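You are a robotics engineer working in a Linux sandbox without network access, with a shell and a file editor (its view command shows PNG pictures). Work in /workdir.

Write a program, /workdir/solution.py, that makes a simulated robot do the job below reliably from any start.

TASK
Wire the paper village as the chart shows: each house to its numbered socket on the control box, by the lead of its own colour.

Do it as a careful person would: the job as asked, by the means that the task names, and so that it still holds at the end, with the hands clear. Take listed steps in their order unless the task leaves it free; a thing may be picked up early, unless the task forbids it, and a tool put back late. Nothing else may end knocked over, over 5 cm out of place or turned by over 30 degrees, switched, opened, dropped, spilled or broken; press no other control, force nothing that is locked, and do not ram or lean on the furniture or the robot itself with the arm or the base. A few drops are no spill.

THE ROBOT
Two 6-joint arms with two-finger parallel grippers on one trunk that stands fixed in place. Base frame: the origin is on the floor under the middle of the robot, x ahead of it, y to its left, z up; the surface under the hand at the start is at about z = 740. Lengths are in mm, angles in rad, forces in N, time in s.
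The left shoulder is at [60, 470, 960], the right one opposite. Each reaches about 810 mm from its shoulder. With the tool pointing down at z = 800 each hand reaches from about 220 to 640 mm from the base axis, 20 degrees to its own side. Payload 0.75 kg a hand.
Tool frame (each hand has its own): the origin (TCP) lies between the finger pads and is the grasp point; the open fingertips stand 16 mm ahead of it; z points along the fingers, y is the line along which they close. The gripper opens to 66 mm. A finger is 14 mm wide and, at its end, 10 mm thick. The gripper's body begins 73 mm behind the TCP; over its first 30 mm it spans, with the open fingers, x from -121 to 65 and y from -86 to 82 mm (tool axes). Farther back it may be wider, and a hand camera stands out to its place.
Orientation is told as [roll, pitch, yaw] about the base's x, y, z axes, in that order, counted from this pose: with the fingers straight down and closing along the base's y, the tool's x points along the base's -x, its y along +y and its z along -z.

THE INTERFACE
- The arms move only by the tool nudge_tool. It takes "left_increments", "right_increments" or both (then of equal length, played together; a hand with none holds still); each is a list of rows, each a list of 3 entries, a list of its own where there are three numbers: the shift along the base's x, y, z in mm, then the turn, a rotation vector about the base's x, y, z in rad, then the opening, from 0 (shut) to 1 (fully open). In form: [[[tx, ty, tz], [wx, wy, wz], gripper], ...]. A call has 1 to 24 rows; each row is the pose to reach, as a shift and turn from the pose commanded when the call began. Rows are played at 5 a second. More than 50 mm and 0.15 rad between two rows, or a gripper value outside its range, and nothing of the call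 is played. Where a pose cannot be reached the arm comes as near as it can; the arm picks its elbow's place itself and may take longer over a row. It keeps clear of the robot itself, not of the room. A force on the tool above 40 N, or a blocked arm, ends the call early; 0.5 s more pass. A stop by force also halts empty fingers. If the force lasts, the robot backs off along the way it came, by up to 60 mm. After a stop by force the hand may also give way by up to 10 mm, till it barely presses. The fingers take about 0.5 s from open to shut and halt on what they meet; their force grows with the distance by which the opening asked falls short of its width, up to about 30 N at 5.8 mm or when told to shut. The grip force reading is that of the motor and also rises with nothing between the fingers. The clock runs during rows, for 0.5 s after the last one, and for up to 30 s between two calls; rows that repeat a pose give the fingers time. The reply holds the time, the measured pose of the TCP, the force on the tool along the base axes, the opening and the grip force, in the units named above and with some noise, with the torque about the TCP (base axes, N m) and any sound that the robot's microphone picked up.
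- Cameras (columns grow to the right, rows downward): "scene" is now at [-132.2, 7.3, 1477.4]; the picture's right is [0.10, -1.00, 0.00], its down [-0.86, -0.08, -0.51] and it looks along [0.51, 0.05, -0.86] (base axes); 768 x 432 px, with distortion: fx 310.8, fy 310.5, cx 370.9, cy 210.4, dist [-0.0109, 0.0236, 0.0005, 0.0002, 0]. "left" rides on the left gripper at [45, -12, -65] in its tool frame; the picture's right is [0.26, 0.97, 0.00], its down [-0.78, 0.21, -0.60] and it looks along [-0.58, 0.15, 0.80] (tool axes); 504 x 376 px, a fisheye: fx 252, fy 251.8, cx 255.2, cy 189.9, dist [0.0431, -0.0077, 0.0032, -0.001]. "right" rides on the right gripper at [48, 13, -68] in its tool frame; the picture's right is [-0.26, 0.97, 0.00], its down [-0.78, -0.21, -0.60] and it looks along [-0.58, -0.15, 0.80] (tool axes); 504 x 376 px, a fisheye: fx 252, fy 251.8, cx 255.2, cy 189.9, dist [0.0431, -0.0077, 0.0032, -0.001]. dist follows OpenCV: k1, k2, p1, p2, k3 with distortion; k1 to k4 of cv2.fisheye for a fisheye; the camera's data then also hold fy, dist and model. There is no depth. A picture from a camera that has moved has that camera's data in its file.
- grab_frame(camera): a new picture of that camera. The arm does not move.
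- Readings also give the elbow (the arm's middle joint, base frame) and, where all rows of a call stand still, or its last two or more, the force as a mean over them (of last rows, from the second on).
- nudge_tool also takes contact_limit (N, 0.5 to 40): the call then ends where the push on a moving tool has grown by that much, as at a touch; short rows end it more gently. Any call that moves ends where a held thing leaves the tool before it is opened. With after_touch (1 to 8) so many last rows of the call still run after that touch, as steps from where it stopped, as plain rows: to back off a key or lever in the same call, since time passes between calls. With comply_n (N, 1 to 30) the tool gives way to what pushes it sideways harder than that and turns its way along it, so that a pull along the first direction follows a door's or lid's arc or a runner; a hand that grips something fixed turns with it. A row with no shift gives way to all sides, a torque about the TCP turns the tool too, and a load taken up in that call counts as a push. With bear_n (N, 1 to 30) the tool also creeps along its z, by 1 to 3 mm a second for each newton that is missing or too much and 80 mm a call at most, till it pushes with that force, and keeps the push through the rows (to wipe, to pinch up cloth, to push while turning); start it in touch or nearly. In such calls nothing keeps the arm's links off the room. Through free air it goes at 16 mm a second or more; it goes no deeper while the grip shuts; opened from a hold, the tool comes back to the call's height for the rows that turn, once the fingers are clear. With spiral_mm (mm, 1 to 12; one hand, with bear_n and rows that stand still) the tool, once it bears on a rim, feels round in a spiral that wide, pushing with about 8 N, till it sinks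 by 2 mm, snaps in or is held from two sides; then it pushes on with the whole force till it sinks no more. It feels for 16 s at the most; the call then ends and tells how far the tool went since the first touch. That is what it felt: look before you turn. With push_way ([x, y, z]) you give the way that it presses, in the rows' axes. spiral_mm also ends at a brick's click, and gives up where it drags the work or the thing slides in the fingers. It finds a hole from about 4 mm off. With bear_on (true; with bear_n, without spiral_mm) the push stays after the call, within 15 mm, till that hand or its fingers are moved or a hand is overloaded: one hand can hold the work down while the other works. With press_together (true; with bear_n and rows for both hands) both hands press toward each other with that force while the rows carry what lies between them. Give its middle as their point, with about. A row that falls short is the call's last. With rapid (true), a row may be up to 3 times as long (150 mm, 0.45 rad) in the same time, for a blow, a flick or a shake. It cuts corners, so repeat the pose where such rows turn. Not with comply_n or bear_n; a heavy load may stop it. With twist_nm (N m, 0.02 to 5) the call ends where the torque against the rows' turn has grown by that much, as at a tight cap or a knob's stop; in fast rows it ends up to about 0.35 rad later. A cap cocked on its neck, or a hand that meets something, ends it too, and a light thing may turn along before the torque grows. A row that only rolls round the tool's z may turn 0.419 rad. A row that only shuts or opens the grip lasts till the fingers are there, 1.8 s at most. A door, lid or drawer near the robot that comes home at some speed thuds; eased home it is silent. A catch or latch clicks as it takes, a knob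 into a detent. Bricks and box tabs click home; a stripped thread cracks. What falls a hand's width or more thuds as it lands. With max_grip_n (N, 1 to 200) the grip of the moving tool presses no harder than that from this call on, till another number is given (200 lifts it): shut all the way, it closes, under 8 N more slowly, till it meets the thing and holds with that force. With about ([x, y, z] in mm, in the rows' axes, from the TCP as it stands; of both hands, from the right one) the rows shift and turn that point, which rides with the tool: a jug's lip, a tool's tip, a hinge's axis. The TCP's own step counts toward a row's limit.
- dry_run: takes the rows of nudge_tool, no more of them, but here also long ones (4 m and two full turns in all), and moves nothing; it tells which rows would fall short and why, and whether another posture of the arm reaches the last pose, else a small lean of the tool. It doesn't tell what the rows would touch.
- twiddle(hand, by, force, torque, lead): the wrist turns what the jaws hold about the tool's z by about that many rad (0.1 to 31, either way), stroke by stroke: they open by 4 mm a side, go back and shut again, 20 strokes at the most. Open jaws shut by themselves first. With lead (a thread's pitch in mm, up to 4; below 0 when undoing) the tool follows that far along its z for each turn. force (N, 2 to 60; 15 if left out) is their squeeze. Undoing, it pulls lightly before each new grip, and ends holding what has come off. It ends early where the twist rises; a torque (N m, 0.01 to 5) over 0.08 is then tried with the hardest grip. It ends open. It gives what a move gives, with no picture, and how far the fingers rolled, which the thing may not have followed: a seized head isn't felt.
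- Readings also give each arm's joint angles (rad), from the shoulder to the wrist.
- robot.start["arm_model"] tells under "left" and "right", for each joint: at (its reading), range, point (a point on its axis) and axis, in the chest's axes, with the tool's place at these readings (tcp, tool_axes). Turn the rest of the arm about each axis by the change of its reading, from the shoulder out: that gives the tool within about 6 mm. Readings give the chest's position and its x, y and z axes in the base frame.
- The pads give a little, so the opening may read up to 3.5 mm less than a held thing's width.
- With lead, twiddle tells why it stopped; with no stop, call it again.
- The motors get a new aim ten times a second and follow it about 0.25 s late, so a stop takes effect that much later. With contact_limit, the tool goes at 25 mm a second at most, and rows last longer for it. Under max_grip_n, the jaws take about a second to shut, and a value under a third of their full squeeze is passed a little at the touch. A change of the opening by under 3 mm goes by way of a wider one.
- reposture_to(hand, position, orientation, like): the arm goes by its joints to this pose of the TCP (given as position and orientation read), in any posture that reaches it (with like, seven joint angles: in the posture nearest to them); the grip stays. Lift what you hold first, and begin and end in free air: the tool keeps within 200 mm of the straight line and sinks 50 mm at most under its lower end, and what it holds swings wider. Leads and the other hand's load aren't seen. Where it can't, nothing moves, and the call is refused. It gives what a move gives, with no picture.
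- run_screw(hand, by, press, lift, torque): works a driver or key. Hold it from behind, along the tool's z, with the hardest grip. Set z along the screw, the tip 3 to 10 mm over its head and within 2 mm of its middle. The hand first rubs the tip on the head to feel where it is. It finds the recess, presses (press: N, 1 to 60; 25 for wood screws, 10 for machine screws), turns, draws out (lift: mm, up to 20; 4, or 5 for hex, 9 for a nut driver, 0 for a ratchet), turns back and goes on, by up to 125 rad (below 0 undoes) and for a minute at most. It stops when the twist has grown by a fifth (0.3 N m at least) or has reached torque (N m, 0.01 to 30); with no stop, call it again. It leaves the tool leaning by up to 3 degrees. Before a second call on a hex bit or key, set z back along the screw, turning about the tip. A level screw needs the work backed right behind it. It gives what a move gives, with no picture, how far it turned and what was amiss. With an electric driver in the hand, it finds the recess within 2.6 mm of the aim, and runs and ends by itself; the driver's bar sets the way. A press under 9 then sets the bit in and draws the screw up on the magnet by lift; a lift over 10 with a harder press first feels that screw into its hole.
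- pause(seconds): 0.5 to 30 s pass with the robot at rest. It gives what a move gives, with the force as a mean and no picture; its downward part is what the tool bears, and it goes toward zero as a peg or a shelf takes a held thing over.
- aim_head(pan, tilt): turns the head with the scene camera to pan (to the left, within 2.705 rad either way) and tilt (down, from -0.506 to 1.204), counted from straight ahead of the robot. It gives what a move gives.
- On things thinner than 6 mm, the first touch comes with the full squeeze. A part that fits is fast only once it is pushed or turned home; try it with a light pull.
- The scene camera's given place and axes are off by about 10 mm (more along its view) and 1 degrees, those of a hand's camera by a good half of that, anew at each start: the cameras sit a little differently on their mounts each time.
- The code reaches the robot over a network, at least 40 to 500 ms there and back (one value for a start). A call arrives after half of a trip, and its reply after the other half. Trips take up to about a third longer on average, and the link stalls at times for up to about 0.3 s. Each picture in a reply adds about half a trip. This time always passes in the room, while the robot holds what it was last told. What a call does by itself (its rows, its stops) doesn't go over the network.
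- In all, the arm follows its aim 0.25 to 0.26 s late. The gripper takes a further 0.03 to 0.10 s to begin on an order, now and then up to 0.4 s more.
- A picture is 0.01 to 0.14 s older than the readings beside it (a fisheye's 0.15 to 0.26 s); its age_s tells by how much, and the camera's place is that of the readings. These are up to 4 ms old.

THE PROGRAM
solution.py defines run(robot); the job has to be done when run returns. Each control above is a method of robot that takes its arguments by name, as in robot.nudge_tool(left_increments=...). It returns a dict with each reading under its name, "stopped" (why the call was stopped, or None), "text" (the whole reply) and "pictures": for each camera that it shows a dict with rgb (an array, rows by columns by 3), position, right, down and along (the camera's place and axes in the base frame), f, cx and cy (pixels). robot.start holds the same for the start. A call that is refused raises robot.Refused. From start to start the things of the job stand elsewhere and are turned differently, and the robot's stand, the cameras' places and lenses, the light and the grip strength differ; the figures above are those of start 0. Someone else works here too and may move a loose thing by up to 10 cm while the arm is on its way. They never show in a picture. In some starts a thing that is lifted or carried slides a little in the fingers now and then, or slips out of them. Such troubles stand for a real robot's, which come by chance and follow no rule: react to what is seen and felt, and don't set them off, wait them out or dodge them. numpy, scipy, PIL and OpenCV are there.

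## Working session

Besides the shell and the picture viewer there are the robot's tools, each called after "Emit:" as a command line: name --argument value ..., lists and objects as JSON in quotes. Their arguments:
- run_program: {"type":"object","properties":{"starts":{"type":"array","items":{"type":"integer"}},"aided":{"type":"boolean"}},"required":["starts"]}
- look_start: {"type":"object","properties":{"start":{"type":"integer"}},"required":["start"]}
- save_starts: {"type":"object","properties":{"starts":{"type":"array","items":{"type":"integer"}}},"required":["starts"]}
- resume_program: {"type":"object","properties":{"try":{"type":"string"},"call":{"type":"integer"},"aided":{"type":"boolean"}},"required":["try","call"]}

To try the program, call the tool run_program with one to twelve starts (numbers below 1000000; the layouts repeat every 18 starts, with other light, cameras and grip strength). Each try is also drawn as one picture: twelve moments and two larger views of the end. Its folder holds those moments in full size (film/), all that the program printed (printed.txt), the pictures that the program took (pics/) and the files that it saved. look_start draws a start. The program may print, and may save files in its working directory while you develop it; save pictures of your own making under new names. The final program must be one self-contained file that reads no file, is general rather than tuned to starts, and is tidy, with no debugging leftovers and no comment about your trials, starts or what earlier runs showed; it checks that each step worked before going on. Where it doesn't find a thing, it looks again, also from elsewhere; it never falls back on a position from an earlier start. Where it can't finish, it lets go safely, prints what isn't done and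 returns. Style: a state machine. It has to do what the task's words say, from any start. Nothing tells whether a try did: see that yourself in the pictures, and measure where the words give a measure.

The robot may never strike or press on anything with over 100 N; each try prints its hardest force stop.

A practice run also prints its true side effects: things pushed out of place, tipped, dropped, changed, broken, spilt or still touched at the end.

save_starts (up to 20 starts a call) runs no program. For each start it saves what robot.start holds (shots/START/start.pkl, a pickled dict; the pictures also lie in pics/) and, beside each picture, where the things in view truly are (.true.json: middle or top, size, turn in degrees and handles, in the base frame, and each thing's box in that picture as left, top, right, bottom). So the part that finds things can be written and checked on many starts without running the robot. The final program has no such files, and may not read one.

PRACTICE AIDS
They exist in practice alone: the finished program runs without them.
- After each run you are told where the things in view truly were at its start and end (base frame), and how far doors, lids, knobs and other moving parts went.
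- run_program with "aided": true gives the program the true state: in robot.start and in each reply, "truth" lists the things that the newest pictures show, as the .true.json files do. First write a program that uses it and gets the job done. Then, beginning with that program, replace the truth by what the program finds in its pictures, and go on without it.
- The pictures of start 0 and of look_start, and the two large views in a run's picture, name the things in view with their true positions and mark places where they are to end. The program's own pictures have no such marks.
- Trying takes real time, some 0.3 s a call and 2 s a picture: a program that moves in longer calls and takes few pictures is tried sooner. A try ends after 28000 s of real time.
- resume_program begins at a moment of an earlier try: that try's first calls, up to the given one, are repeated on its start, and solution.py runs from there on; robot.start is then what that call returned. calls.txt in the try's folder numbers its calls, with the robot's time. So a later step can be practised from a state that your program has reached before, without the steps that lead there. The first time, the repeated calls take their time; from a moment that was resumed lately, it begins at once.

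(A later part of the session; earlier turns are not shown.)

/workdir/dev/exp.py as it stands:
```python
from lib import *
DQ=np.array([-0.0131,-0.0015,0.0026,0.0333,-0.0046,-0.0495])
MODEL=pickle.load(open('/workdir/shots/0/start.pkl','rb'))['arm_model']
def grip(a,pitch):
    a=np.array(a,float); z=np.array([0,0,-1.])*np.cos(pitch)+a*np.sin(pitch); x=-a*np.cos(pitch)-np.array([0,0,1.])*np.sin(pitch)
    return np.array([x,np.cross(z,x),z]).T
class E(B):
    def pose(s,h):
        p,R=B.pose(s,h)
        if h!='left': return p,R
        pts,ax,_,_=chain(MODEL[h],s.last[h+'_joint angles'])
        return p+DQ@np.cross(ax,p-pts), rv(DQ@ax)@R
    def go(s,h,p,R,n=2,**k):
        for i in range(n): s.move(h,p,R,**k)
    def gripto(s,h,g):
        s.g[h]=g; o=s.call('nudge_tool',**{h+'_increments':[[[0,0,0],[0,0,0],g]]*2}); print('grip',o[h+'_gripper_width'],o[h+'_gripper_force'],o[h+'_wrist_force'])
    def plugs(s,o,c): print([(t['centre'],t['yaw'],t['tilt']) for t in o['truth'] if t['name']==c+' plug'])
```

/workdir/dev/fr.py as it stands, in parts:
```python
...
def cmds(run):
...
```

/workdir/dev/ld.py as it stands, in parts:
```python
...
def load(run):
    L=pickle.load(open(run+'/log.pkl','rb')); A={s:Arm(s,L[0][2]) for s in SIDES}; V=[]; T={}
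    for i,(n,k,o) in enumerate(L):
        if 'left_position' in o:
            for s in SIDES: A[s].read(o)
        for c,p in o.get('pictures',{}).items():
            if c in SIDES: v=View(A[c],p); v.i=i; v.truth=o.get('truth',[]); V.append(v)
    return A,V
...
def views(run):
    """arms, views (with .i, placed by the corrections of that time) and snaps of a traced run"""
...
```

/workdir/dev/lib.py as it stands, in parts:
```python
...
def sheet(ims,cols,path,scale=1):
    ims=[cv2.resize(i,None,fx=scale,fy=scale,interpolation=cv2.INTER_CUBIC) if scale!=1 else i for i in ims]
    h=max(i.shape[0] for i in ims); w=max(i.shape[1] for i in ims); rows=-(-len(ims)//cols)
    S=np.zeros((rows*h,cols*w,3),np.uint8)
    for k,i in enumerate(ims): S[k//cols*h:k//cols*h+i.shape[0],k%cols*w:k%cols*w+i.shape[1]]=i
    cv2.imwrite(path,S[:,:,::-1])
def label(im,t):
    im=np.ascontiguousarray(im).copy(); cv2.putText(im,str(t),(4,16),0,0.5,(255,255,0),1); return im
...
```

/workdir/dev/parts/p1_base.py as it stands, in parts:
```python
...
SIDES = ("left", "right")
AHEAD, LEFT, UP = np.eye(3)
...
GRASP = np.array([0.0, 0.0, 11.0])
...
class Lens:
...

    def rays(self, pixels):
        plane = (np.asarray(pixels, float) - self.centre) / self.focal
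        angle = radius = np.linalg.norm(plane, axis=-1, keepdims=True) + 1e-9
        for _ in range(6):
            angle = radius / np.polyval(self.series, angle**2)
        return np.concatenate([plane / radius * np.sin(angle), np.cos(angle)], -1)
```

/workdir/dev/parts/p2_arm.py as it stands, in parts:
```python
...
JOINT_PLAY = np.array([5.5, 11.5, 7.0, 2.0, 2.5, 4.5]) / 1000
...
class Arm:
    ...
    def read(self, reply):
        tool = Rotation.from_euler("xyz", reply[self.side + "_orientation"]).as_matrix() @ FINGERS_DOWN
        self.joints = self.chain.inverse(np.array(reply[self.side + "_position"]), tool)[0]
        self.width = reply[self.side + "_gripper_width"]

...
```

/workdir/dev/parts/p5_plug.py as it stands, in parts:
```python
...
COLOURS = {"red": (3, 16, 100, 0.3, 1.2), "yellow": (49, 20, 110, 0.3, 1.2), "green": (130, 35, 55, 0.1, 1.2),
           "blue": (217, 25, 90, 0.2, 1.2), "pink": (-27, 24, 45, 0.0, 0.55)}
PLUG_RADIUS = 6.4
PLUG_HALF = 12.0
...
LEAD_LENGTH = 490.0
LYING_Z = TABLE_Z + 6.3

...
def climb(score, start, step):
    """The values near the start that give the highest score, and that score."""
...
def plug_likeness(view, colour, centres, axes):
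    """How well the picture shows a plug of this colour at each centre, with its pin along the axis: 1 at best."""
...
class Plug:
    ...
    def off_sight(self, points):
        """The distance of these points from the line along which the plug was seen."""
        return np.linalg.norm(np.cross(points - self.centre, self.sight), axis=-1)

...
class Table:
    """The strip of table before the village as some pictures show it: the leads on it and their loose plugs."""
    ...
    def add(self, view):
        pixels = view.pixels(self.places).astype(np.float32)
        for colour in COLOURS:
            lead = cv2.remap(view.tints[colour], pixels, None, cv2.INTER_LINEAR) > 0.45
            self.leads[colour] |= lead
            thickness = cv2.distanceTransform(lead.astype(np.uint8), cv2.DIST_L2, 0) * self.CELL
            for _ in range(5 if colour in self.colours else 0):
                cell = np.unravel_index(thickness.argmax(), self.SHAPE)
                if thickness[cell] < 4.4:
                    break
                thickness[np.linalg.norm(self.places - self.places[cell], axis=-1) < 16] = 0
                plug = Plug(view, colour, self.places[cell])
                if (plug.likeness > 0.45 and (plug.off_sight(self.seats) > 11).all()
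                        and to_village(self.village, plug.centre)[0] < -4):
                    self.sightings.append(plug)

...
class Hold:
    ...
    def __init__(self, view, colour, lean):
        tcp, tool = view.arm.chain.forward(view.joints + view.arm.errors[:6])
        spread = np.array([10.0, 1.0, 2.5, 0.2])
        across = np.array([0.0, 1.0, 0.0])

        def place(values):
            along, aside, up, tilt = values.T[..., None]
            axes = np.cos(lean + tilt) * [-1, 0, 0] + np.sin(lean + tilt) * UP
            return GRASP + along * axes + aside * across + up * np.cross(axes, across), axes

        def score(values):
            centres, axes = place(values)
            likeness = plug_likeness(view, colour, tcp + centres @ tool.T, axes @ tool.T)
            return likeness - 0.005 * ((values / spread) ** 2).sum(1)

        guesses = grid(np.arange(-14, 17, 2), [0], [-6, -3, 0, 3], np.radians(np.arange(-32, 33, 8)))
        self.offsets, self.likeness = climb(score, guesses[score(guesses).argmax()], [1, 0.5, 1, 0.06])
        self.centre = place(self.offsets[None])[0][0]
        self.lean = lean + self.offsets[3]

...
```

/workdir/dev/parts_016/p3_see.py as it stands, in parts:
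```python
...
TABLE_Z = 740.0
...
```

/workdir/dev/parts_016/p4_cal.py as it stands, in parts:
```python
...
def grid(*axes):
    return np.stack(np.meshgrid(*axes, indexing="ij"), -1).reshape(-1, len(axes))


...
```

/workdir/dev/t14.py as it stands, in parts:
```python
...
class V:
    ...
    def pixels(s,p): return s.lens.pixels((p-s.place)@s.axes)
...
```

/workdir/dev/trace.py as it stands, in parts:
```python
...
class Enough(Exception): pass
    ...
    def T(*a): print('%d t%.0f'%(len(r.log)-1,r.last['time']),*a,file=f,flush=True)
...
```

View /workdir/dev/v/h.png

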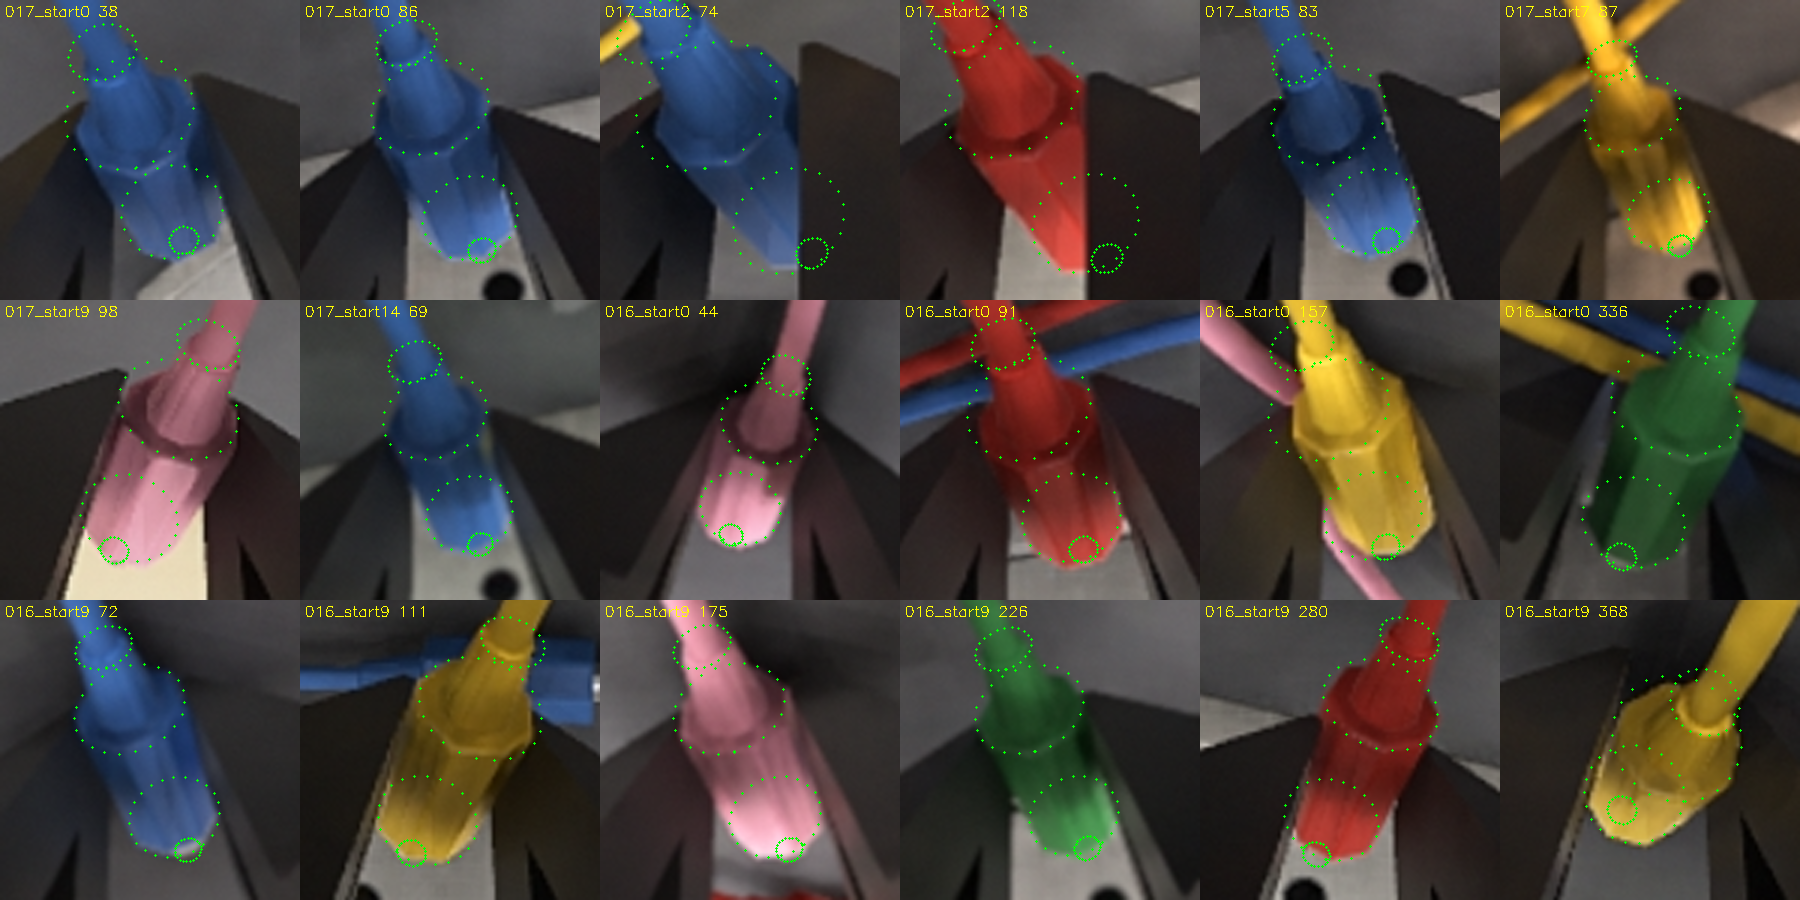

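```bash
cd /workdir/dev; cat > t16.py <<'E'
from t14 import *
def fit(d,w,s,pert):
    v=V(d); lean=d['lean']+pert
    def place(values):
        along, aside, up, tilt = values.T[..., None]
        axes = np.cos(lean + tilt) * [-1, 0, 0] + np.sin(lean + tilt) * UP
        return GRASP + along * axes + aside * across + up * np.cross(axes, across), axes
    def score(values):
        c,a=place(values); return plug_likeness(v,d['c'],c,a)-0.005*(((values[:,:3]-[3,0,-2])/[10,1,2.5])**2).sum(1)-w*np.log1p((values[:,3]/s)**2)
    g=grid(np.arange(-14,17,2),[0],[-6,-3,0,3],np.radians(np.arange(-32,33,8)))
    o,l=climb(score,g[score(g).argmax()],[1,.5,1,.06]); c,a=place(o[None]); lean-=pert
    at=np.array([-np.cos(lean),0,np.sin(lean)]); e=c[0]+22*a[0]-d['centre']-22*at
    return [np.degrees(o[3]+pert),e@at,e[1],e@np.cross(at,across)+1,l*100]
near=np.array([d['near'] for d in D])
ld.PLUG_RADIUS,ld.PLUG_HALF=6.0,12
for w,s in((.005,.05),(.01,.05),(.02,.08)):
  for p in (0,-8,8,-20,20):
    R=np.array([fit(d,w,s,np.radians(p)) for d in D])
    print(w,s,p,'tilt %.1f +- %.1f'%(R[:,0].mean(),R[:,0].std()),'tip',R[near,1:].mean(0),R[near,1:].std(0))
E
python t16.py
```

```text
0.005 0.05 0 tilt 1.4 +- 3.1 tip [ 0.5  0.1  0.1 68.4] [1.4 0.4 1.  6.5]
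0.005 0.05 -8 tilt 1.1 +- 4.0 tip [ 0.8  0.1  0.1 67.5] [1.9 0.4 1.  6.5]
0.005 0.05 8 tilt 3.7 +- 3.7 tip [-0.5  0.2 -0.  67.8] [1.8 0.4 1.2 6.5]
0.005 0.05 -20 tilt 0.8 +- 4.0 tip [ 0.6  0.1  0.2 66.6] [1.7 0.4 1.3 6.5]
0.005 0.05 20 tilt 4.0 +- 7.5 tip [ 0.8  0.1 -0.5 66.8] [2.4 0.4 2.  6.4]
0.01 0.05 0 tilt 1.0 +- 2.9 tip [ 0.7  0.1  0.1 68.3] [1.4 0.5 1.  6.6]
0.01 0.05 -8 tilt -0.8 +- 4.6 tip [ 1.5  0.1  0.3 66.5] [1.9 0.5 1.  6.5]
0.01 0.05 8 tilt 4.8 +- 3.3 tip [-1.1  0.2 -0.1 67.3] [1.8 0.5 1.2 6.5]
0.01 0.05 -20 tilt -0.7 +- 5.8 tip [ 0.8  0.2  0.3 64.7] [1.8 0.5 1.6 6.4]
0.01 0.05 20 tilt 5.1 +- 7.8 tip [ 0.8  0.2 -0.7 65.1] [2.8 0.4 2.2 6.3]
0.02 0.08 0 tilt 1.1 +- 2.9 tip [ 0.7  0.1  0.1 68.3] [1.4 0.5 1.  6.6]
0.02 0.08 -8 tilt -2.8 +- 3.2 tip [ 2.   0.1  0.4 66.1] [1.9 0.5 1.1 6.5]
0.02 0.08 8 tilt 5.1 +- 3.0 tip [-1.3  0.2 -0.1 67.2] [1.7 0.5 1.2 6.5]
0.02 0.08 -20 tilt -3.4 +- 7.6 tip [ 0.9  0.2  1.1 62.8] [1.9 0.5 2.3 6.2]
0.02 0.08 20 tilt 6.7 +- 6.7 tip [ 0.5  0.2 -1.3 63.5] [3.  0.4 3.  6.3]
```

```bash
cd /workdir/runs; for s in 0 2 5 7 9 14; do awk '/== grasp/{p=1; printf "%s %s %s|", $5,$1,$9 $10; next} p&&/ hold /{print " H",$4,$5,$6,$7,$8; p=0} p&&/==/{print "";p=0} p{match($0,/e \[[^]]*\]/); s=substr($0,RSTART+3,RLENGTH-4); n=split(s,a," "); printf " (%s %s %s)",a[1],a[2],a[3]}' 017_start$s/trace.txt; done
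```

```text
right 33 [403.3| (0.4 0.5 0.8) (2. -1.1 1.1) (2. -0.8 0.3) (-3.3 -0.9 -1.1) H [ 2.4 -0.2 -1.4 5.4]
right 54 [402.6116.| (5.1 -2. 1.4) (-4.1 -0.4 -6.8) (4.9 0.1 3.9) (-3.2 1.1 -3.6) (2.1 1.6 6.7) (2.4 1.6 6.7) (-2.1 0.1 -1.1) H [-0.4 0.4 -5.8 6.9] lean
right 75 [345.8108.2| (5.7 -1.5 -1.3) (-4.5 0.4 -5.7) (4.3 -0.8 -0.2) (-2.1 0.1 -0.8) (1.1 0.6 6.7) (1.5 0.6 6.8) (1.9 -1. 3.5) H [ 2.1 0.3 -5. 7.1]
left 35 [392.1283.1| (0.5 -0.8 1.1) (0.1 -0.4 3.3) (0.1 -0.3 2.) (-1.1 0.8 1.5) H [ 2.6 -0.5 -2.5 9.7]
right 69 [348.3| (1.5 -1.3 0.6) (2.1 2. 1.8) (1.9 1.6 1.5) (-2.3 -2.5 -1.) H [ 3.6 -1.3 -1.7 -1.1]
left 90 [307.249.4| (-1.9 1. 0.7) (1.7 -1. 1.9) (0.5 -1.2 1.7) (2. -0. 0.3) H [ 7.5 -0.1 -0.2 5.2]
right 110 [357.4| (1.1 -2. -0.2) (2.1 0.2 3.1) (1.8 1. 2.9) (-1.7 0.7 -4.1) H [ 5.8 -0.8 -3.1 9.3]
right 28 [434.4| (-0.6 0.3 -0.3) (-0. 0.1 1.3) (1.1 -0.3 1.3) (-1.2 0.9 0.) H [ 3.9 0. -2.2 3.4]
left 60 [459.3162.8| (-0.3 1.1 1.9) (2.1 -1.4 1.9) (2. -1.2 1.6) (-1.6 1.6 -2.3) H [ 5.2 -0.1 -3.4 4.1]
right 75 [355.4112.8| (2. -1.2 -0.5) (-0.2 -0.4 1.2) (-0.1 -0.1 1.1) (0.5 -2. -6.3) H [ 5.6 -0. -0.6 5.9]
right 97 [375.5| (-0.9 0.1 0.3) (0.6 -0.6 0.6) (1.1 -0.2 0.6) (-2.4 -0.8 -0.2) H [ 4.5 -0.1 -2.1 1.3]
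right 53 [422.1| (-0.8 0.3 -1.) (0.5 0.9 4.2) (0.9 1.2 3.7) (0.2 -1.2 -0.3) H [ 4.3 0. -6.1 3.2]
right 78 [411.5| (-0.1 0. 0.6) (-0. 1. 3.1) (0.6 1. 1.9) (0.5 1. 2.2) H [ 4. 0.4 -3.8 6.4]
right 28 [393.4| (0.4 0.4 -0.1) (-0. -0.3 1.9) (1.1 -0.1 1.4) (-0.6 0.6 1.4) H [ 4.6 -0. -3.4 3.7]
left 72 [393.8126.3| (0.7 1.6 0.9) (-0.1 -0.5 0.5) (0.6 -0.6 0.5) (-0.1 1.5 -3.4) H [ 5.4 0.3 -2. -0.4]
left 93 [379.7325.9| (1.4 0. 1.) (1.9 -0.4 0.7) (1.8 -0.6 0.7) (-3. -0.1 -0.1) H [ 3.4 0.1 -1.3 2.
right 48 [413.6| (0.2 -0.4 0.2) (-1. 0.5 3.4) (0.1 1.3 2.5) (0.4 0.4 1.1) H [ 2.1 0.3 -4.4 7.1]
right 83 [380.3| (0.6 -0.2 0.1) (0.2 -0.5 1.6) (0.6 -0.1 1.6) (-1.7 -0.4 0.3) H [ 2.1 0. -0.3 1.3]
left 104 [335.184.7| (0.7 -2.6 1.7) (-1.2 3. -2.1) (-1.1 1.6 -3.2) (1.1 -0.2 0.8) (0.1 -1. 3.6) (0. -1.5 3.4) (1.9 0. 0.8) H [ 5.2 0.1 -3.1 2.6]
```

```bash
cd /workdir/dev; cat fr.py; cat ctl.py | head -70
```

```text
from ld import *
def cmds(run):
    L=pickle.load(open(run+'/log.pkl','rb')); S=L[0][2]; out={}
    for s in SIDES:
        ch=Chain(S['arm_model'][s],np.array(S['chest position']))
        def meas(o): return np.array(o[s+'_position']),Rotation.from_euler('xyz',o[s+'_orientation']).as_matrix()@FINGERS_DOWN
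        p,R=meas(S); qm=ch.inverse(p,R)[0]; rec=[]; seg=0
        for i,(n,k,o) in enumerate(L):
            if n!='nudge_tool' or 'refused' in o: continue
            rows=k.get(s+'_increments'); q1=ch.inverse(*meas(o))[0]
            if rows:
                P=np.array([p]+[p+r[0] for r in rows]); RR=np.array([R]+[turn(r[1])@R for r in rows]); p,R=P[-1],RR[-1]
                Q=ch.inverse(P,RR)[0]
                rec.append(dict(i=i,seg=seg,Q=Q,q0=qm,q1=q1,stop=o['stopped'],opt={a:b for a,b in k.items() if 'incr' not in a},text=o['text'],F=np.array(o[s+'_wrist_force']),p=np.array(o[s+'_position']),t=o['time']))
                if o['stopped']: p,R=meas(o); seg+=1
                elif 'bear_n' in k: seg+=1; rec[-1]['lost']=True
            qm=q1
        out[s]=rec
    return out
if __name__=='__main__':
    C=cmds('/workdir/runs/016_start0')
    for s in SIDES:
      for r in C[s]:
        if 30<=r['i']<=125: print(r['i'],s[0],len(r['Q'])-1,'dq',(r['q1']-r['q0'])*1e3,'dc',(r['Q'][-1]-r['Q'][0])*1e3,'lag',(r['Q'][-1]-r['q1'])*1e3,list(r['opt'])[:1] or '')
from lib import *
from exp import DQ,grip
JOINTS=[0,1,3,4,5,6]
def turn(w):
    return cv2.Rodrigues(np.asarray(w,float))[0]
class Chain:
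    def __init__(s,m,chest):
        s.at=np.array(m['at'])[JOINTS]; s.pt=np.array(m['point'])[JOINTS]+chest; a=np.array(m['axis'])[JOINTS]; s.ax=a/np.linalg.norm(a,axis=1)[:,None]
        s.tcp=np.array(m['tcp'])+chest; u,_,v=np.linalg.svd(np.array(m['tool_axes']).T); s.R=u@v
    def fk(s,q):
        A=np.eye(3); t=np.zeros(3); P=[]; X=[]
        for j in range(6):
            P.append(A@s.pt[j]+t); X.append(A@s.ax[j]); Rj=turn(s.ax[j]*(q[j]-s.at[j])); t=t+A@(s.pt[j]-Rj@s.pt[j]); A=A@Rj
        p=A@s.tcp+t; X=np.array(X)
        return p,A@s.R,np.vstack([np.cross(X,p-np.array(P)).T,X.T])
    def ik(s,p,R,q):
        q=np.array(q,float); W=np.r_[1,1,1,200,200,200.]
        for _ in range(40):
            t,Rt,J=s.fk(q); e=np.r_[p-t,lv(R@Rt.T)]*W; J=J*W[:,None]
            if abs(e).max()<0.01: break
            d=np.linalg.solve(J.T@J+np.eye(6)*4,J.T@e); q+=d*min(1,0.3/abs(d).max())
        return q
class Arm:
    def __init__(s,b,h,dq):
        s.b=b; s.h=h; s.c=Chain(b.r.start['arm_model'][h],np.array([0,0,960.])); s.dq=dq
        s.play=np.array([.0055,.0125,.008,.002,.0025,.004]); s.lag=np.zeros(6); s.g=1.; s.read()
    def read(s):
        o=s.b.last; s.q=s.c.ik(np.array(o[s.h+'_position']),rpy(o[s.h+'_orientation']),np.array(o[s.h+'_joint angles'])[JOINTS])
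        s.p,s.R,s.J=s.c.fk(s.q+s.dq); s.F=np.array(o.get(s.h+'_mean force',o[s.h+'_wrist_force']))
    def move(s,p,R,step=30,hold=1,anchor=True,extra=0,**k):
        s.read(); q0=s.q; qt=s.c.ik(p,R,q0+s.dq)-s.dq; d=qt-q0
        dist=np.linalg.norm(p-s.p); ang=np.linalg.norm(lv(R@s.R.T)); far=dist>25 or ang>0.1
        dend=d
        if far: dend=qt+s.dq-s.c.ik(p+(s.p-p)*0.15,rv(lv(s.R@R.T)*0.15)@R,qt+s.dq)
        need=abs(dend)>np.array([.0005,.0005,.0007,.002,.002,.004])
        new=np.where(need,s.play*np.sign(dend),s.lag*0.7)
        p0,R0_,_=s.c.fk(q0+s.lag); p1,R1,_=s.c.fk(qt+new+extra)
        rows=[]; a=np.zeros(3); w=np.zeros(3)
        if not far:
            pa,Ra,_=s.c.fk(q0+new*0.9); a=pa-p0; w=lv(Ra@R0_.T); rows.append([list(a),list(w),s.g])
        A=p1-p0; W=lv(R1@R0_.T); n=int(min(22,max(1,np.ceil(np.linalg.norm(A-a)/step),np.ceil(np.linalg.norm(W-w)/0.12))))
        rows+=[[list(a+(A-a)*min(1,(i+1)/n)),list(w+(W-w)*min(1,(i+1)/n)),s.g] for i in range(n+hold)]
        o=s.b.call('nudge_tool',**{s.h+'_increments':rows},**k); s.read()
        lag=qt+new+extra-s.q
        if anchor:
            went=(s.q-q0)*np.sign(dend)>0.001
            if not far:
                rev=went&need&(s.lag*new<-0.3*s.play**2); rev[3:]=False
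                s.play=np.where(rev,np.clip(s.play+0.2*(qt-s.q)*np.sign(dend),0.002,0.025),s.play)
            lag=np.where(need&(went|far),s.play*np.sign(dend),np.clip(lag,-s.play,s.play))
        s.lag=lag
        return o
    def settle(s,p,R,tol=0.5,n=6,**k):
        es=[]
        for i in range(n):
            s.move(p,R,**k); e=s.p-p; es.append(np.round(e,1).tolist())
            if abs(e).max()<tol: break
        print('  settle',es,np.round(s.play[:3]*1e3,1))
    def grip(s,g,**k):
        s.g=g; o=s.b.call('nudge_tool',**{s.h+'_increments':[[[0,0,0],[0,0,0],g]]*2},**k); q=s.q; s.read(); s.lag=s.lag-(s.q-q); return o
def notes(o): return [l for l in o['text'].split('\n') if not l.startswith(('left_','right_','chest','head','time','left j','right j'))]
def tr(o,c): return [(t['centre'],t['yaw'],t['tilt']) for t in o.get('truth',[]) if t['name']==c+' plug']
```

```bash
cd /workdir/dev; cat > fr5.py <<'E'
from fr import *
R=[]
for run in sys.argv[1:]:
    C=cmds('/workdir/runs/'+run)
    for s in SIDES: R.append((run,s,C[s]))
pickle.dump(R,open('cm.pkl','wb'))
E
python fr5.py 017_start{0,2,5,7,9,14}; cat > fr6.py <<'E'
from ld import *
from scipy.optimize import minimize
R=pickle.load(open('cm.pkl','rb'))
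def sim(j,P,ao,au,al,who=None):
    E=[]
    for run,s,rec in R:
        if who and (run,s)!=who: continue
        b=None
        for r in rec:
            c=r['Q'][:,j]; q=r['q0'][j]
            if b is None: b=c[0]-q
            d=0
            for x in c-b:
                n=np.clip(q,x-P,x+P); d=np.sign(n-q) or d; q=n
            e=r['q1'][j]-q; size=abs(r['q1'][j]-r['q0'][j]); big=np.abs(r['q1']-r['q0'])[:3].max()>0.12
            contact='snap' in r['text'] or (r['p'][2]<760) or abs(r['F'][0])>9
            if not big and not contact and np.ptp(r['Q'],axis=0).max()>1e-4: E.append(e)
            b-= e*(al if big else ao if e*d>0 else au)
    return np.array(E)*1e3
for j in range(3):
    print(j,'now %.2f'%sim(j,JOINT_PLAY[j],1,1,1).std(),len(sim(j,JOINT_PLAY[j],1,1,1)))
    f=lambda x:np.sqrt((sim(j,x[0]/1e3,*x[1:])**2).mean())
    o=minimize(f,[JOINT_PLAY[j]*1e3,.7,.7,.7],method='Nelder-Mead',options=dict(maxfev=120)); print('  ',o.x*10,'%.2f'%o.fun)
    for run,s,_ in R:
        Ps=np.arange(2,16,.5); v=[np.sqrt((sim(j,P/1e3,*o.x[1:],who=(run,s))**2).mean()) for P in Ps]; print('    ',run,s,Ps[np.argmin(v)],'%.1f'%min(v),end='')
    print()
E
python fr6.py
```

```text
0 now 6.59 170
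   [49.1 -0.2 -0.3  8.8] 4.71
     017_start0 left 3.0 1.1     017_start0 right 4.5 4.5     017_start2 left 6.5 6.3     017_start2 right 4.5 4.4     017_start5 left 6.0 1.5     017_start5 right 6.0 4.3     017_start7 left 5.0 0.9     017_start7 right 5.0 3.4     017_start9 left 6.0 6.2     017_start9 right 4.0 4.5     017_start14 left 4.0 1.6     017_start14 right 4.0 3.2
1 now 5.44 170
   [150.   -0.    6.2   7.9] 4.46
     017_start0 left 15.5 0.2     017_start0 right 15.5 4.9     017_start2 left 15.5 5.5     017_start2 right 15.0 4.7     017_start5 left 15.5 2.7     017_start5 right 14.5 3.0     017_start7 left 15.5 2.2     017_start7 right 12.5 5.2     017_start9 left 15.5 3.8     017_start9 right 11.5 3.2     017_start14 left 15.5 5.0     017_start14 right 12.5 2.9
2 now 7.64 170
   [75.   6.8  3.7 10. ] 6.89
     017_start0 left 15.5 2.8     017_start0 right 5.5 6.8     017_start2 left 13.0 7.1     017_start2 right 5.5 4.9     017_start5 left 9.5 3.9     017_start5 right 8.5 6.6     017_start7 left 3.0 1.4     017_start7 right 9.5 8.8     017_start9 left 8.0 8.2     017_start9 right 9.0 3.8     017_start14 left 7.0 6.9     017_start14 right 9.5 4.0
```

```bash
cd /workdir/dev; cat > fr6.py <<'E'
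from ld import *
from scipy.optimize import minimize
R=pickle.load(open('cm.pkl','rb'))
for run,s,rec in R:
    T={int(l.split()[0]):l for l in open('/workdir/runs/'+run+'/trace.txt') if ' press ' in l}
    for r in rec:
        r['contact']=r['i'] in T or r['p'][2]<762 and r['p'][2]<762 and np.ptp(r['Q'],axis=0).max()>0 and r['p'][2]<760
        r['still']=np.ptp(r['Q'],axis=0).max()<1e-4
        r['big']=np.abs(r['q1']-r['q0'])[:3].max()>0.12
def sim(j,P,ao,au,al,who=None):
    E=[]
    for run,s,rec in R:
        if who and (run,s)!=who: continue
        b=None
        for r in rec:
            c=r['Q'][:,j]; q=r['q0'][j]
            if b is None: b=c[0]-q
            d=0
            for x in c-b:
                n=min(max(q,x-P),x+P); d=np.sign(n-q) or d; q=n
            e=r['q1'][j]-q
            if r['contact'] or r['still']: continue
            if not r['big']: E.append(e)
            b-= e*(al if r['big'] else ao if e*d>0 else au)
    return np.array(E)*1e3
for j in range(3):
    m=lambda e:np.abs(e).mean()
    print(j,'now %.2f'%m(sim(j,JOINT_PLAY[j],1,1,1)),len(sim(j,JOINT_PLAY[j],1,1,1)),[round(m(sim(j,JOINT_PLAY[j],a,a,b)),2) for a,b in((.5,1),(0,1),(.5,.8),(.7,.8),(.3,.6))])
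    f=lambda x:m(sim(j,x[0]/1e3,*x[1:]))
    o=minimize(f,[JOINT_PLAY[j]*1e3,.7,.7,.7],method='Nelder-Mead',options=dict(maxfev=200)); print('  ',o.x*10,'%.2f'%o.fun)
    for run,s,_ in R:
        Ps=np.arange(2,16,.5); v=[m(sim(j,P/1e3,*o.x[1:],who=(run,s))) for P in Ps]; print('  ',run[9:],s[0],Ps[np.argmin(v)],'%.1f'%min(v),end='')
    print()
E
python fr6.py 2>&1 | grep -v Warn
```

```text
0 now 2.32 159 [np.float64(2.15), np.float64(2.59), np.float64(2.23), np.float64(2.21), np.float64(2.69)]
   [45.1  4.9  5.1  9.8] 1.91
   0 l 3.0 1.2   0 r 4.5 1.9   2 l 3.5 1.8   2 r 4.5 2.3   5 l 6.0 1.4   5 r 5.5 1.5   7 l 4.5 0.5   7 r 5.0 2.6   9 l 4.0 1.0   9 r 3.0 1.8   14 l 3.5 1.4   14 r 5.0 1.7
1 now 3.99 159 [np.float64(3.93), np.float64(4.54), np.float64(3.87), np.float64(3.88), np.float64(4.0)]
   [142.4   4.3   8.1   8. ] 3.47
   0 l 15.5 0.3   0 r 15.0 4.0   2 l 15.5 3.8   2 r 13.0 3.9   5 l 15.5 2.5   5 r 14.5 2.1   7 l 15.5 1.8   7 r 12.5 3.9   9 l 14.5 3.1   9 r 11.0 2.6   14 l 15.5 4.4   14 r 11.5 2.3
2 now 4.77 159 [np.float64(4.81), np.float64(5.71), np.float64(5.48), np.float64(5.41), np.float64(6.82)]
   [71.9  7.1  5.8 10.7] 4.61
   0 l 15.5 1.4   0 r 6.5 5.5   2 l 10.0 5.0   2 r 5.5 3.2   5 l 9.5 2.7   5 r 7.5 5.7   7 l 3.5 0.9   7 r 8.5 5.1   9 l 7.5 4.1   9 r 8.0 2.7   14 l 6.5 5.5   14 r 6.5 2.3
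```

```bash
cd /workdir/dev; python - <<'E'
def sub(p,a,b):
    p='parts/'+p; s=open(p).read(); assert a in s,(p,a); open(p,'w').write(s.replace(a,b))
sub('p5_plug.py','PLUG_RADIUS = 6.4','PLUG_RADIUS = 6.0')
sub('p5_plug.py','LYING_Z = TABLE_Z + 6.3','LYING_Z = TABLE_Z + 6.5')
sub('p5_plug.py','''        spread = np.array([10.0, 1.0, 2.5, 0.2])
        across = np.array([0.0, 1.0, 0.0])
''','')
sub('p5_plug.py','aside * across + up * np.cross(axes, across)','aside * LEFT + up * np.cross(axes, LEFT)')
sub('p5_plug.py','''            return likeness - 0.005 * ((values / spread) ** 2).sum(1)''','''            oddness = (((values[:, :3] - [3, 0, -2]) / [10, 1, 2.5]) ** 2).sum(1)
            return likeness - 0.005 * oddness - 0.01 * np.log1p((values[:, 3] / 0.05) ** 2)''')
E
cat > t17.py <<'E'
from ld import *
import ld
# sightings against truth on the perch views
out=[]; ims=[]; miss=[]
for run in sys.argv[1:]:
    A,get,L,S=views(run)
    st=[(s[0],s[1]) for s in S]
    for i,l in enumerate(L):
        if l[0]!='grab_frame' or [n for k,n in st if k<i][-1] not in('look_over_table',): continue
        v=get(i); T=Table(v.village,v.seated,list(COLOURS)); T.add(v)
        tr=[t for t in v.truth if 'plug' in t['name']]
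        def crop(p,t):
            px=v.pixels(np.array(p,float)).astype(int); im=np.pad(v.rgb.astype(np.uint8),((30,30),(30,30),(0,0)))[px[1]:px[1]+60,px[0]:px[0]+60]
            return label(cv2.resize(im,(180,180),interpolation=cv2.INTER_CUBIC),t)
        for p in T.sightings:
            d=min([p.off_sight(np.array(t['centre'],float)) for t in tr if t['name'].startswith(p.colour)]+[99])
            out.append((d<13,p.likeness))
            if d>=13: ims.append(crop(p.centre,'%s %d %s %.2f'%(run[9:],i,p.colour[0],p.likeness)))
        for t in tr:
            c=np.array(t['centre'],float); px=v.pixels(c)
            if c[2]<770 and 15<px[0]<490 and 15<px[1]<360 and not any(t['name'].startswith(p.colour) and p.off_sight(c)<13 for p in T.sightings) and v.rgb[int(px[1]),int(px[0])].max()>50: miss.append(crop(c,'%s %d %s miss'%(run[9:],i,t['name'][0])))
o=np.array(out); print(len(o),np.percentile(o[o[:,0]>0,1],[1,5,25,50,90])*100,np.sort(o[o[:,0]==0,1])*100,len(miss))
sheet(ims[:20]+miss[:40],10,'v/h.png')
E
python t17.py 017_start{0,2,5,7,9,14}
```

```text
Traceback (most recent call last):
  File "/workdir/dev/t17.py", line 18, in <module>
    if d>=13: ims.append(crop(p.centre,'%s %d %s %.2f'%(run[9:],i,p.colour[0],p.likeness)))
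                         ~~~~^^^^^^^^^^^^^^^^^^^^^^^^^^^^^^^^^^^^^^^^^^^^^^^^^^^^^^^^^^^^^
  File "/workdir/dev/t17.py", line 14, in crop
    return label(cv2.resize(im,(180,180),interpolation=cv2.INTER_CUBIC),t)
                 ~~~~~~~~~~^^^^^^^^^^^^^^^^^^^^^^^^^^^^^^^^^^^^^^^^^^^^
cv2.error: OpenCV(4.12.0) /io/opencv/modules/imgproc/src/resize.cpp:4208: error: (-215:Assertion failed) !ssize.empty() in function 'resize'
```

View /workdir/dev/v/h.png

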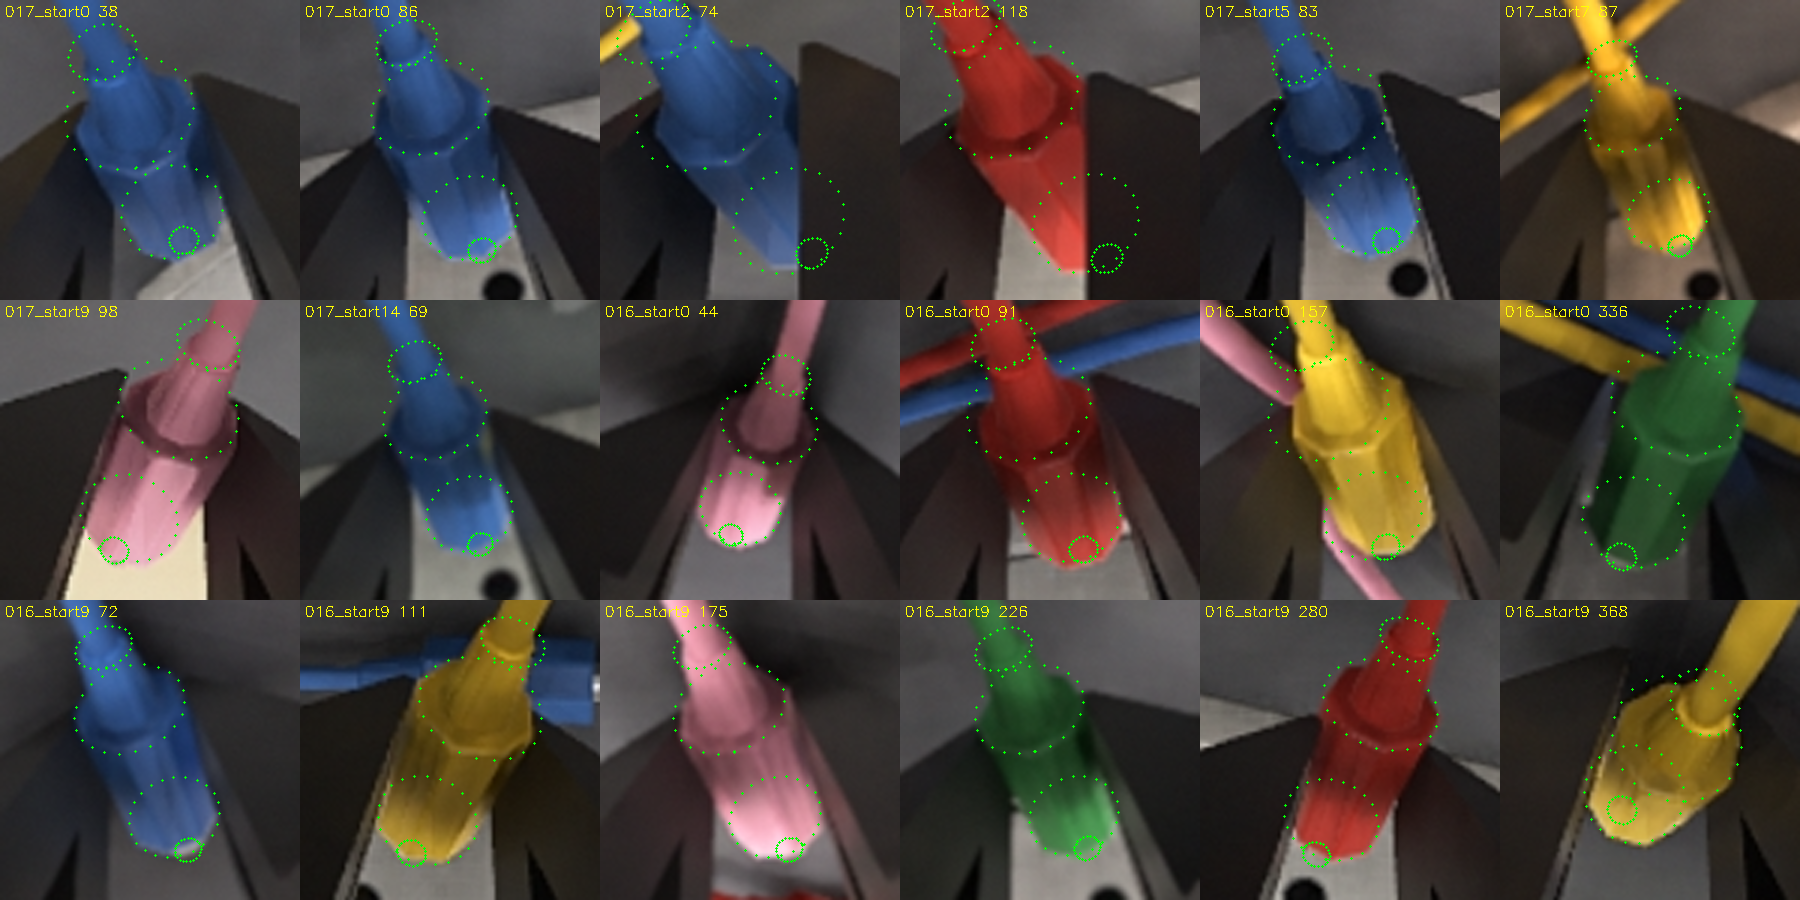

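```bash
cd /workdir/dev; cat > sub.py <<'E'
def sub(p,a,b):
    import glob
    p=glob.glob('/workdir/dev/parts/'+p+'*')[0]; s=open(p).read(); assert s.count(a)==1,(p,s.count(a),a); open(p,'w').write(s.replace(a,b))
E
python - <<'E'
from sub import sub
sub('p3','''    def rays(self, pixels):
        return self.arm.lens.rays(pixels) @ self.axes.T
''','''    def shows(self, point):
        pixel = self.pixels(point)
        return (pixel > 8).all() and (pixel < np.array(self.rgb.shape[1::-1]) - 8).all()

    def rays(self, pixels):
        return self.arm.lens.rays(pixels) @ self.axes.T
''')
sub('p5','if (plug.likeness > 0.45 and (plug','if (plug.likeness > 0.45 and view.shows(plug.centre) and (plug')
E
python t17.py 017_start{0,2,5,7,9,14}
```

```text
720 [46.6 49.3 58.8 63.4 69.4] [45.6 45.6 45.6 46.1 46.1 46.1 46.1 46.2 46.2 46.3 46.5 46.9 47.5 47.8 47.8 47.8 48.1 48.5 49.  49.1 49.4 50.  50.4 50.8 52.8 52.8 52.8 54.  54. ] 46
```

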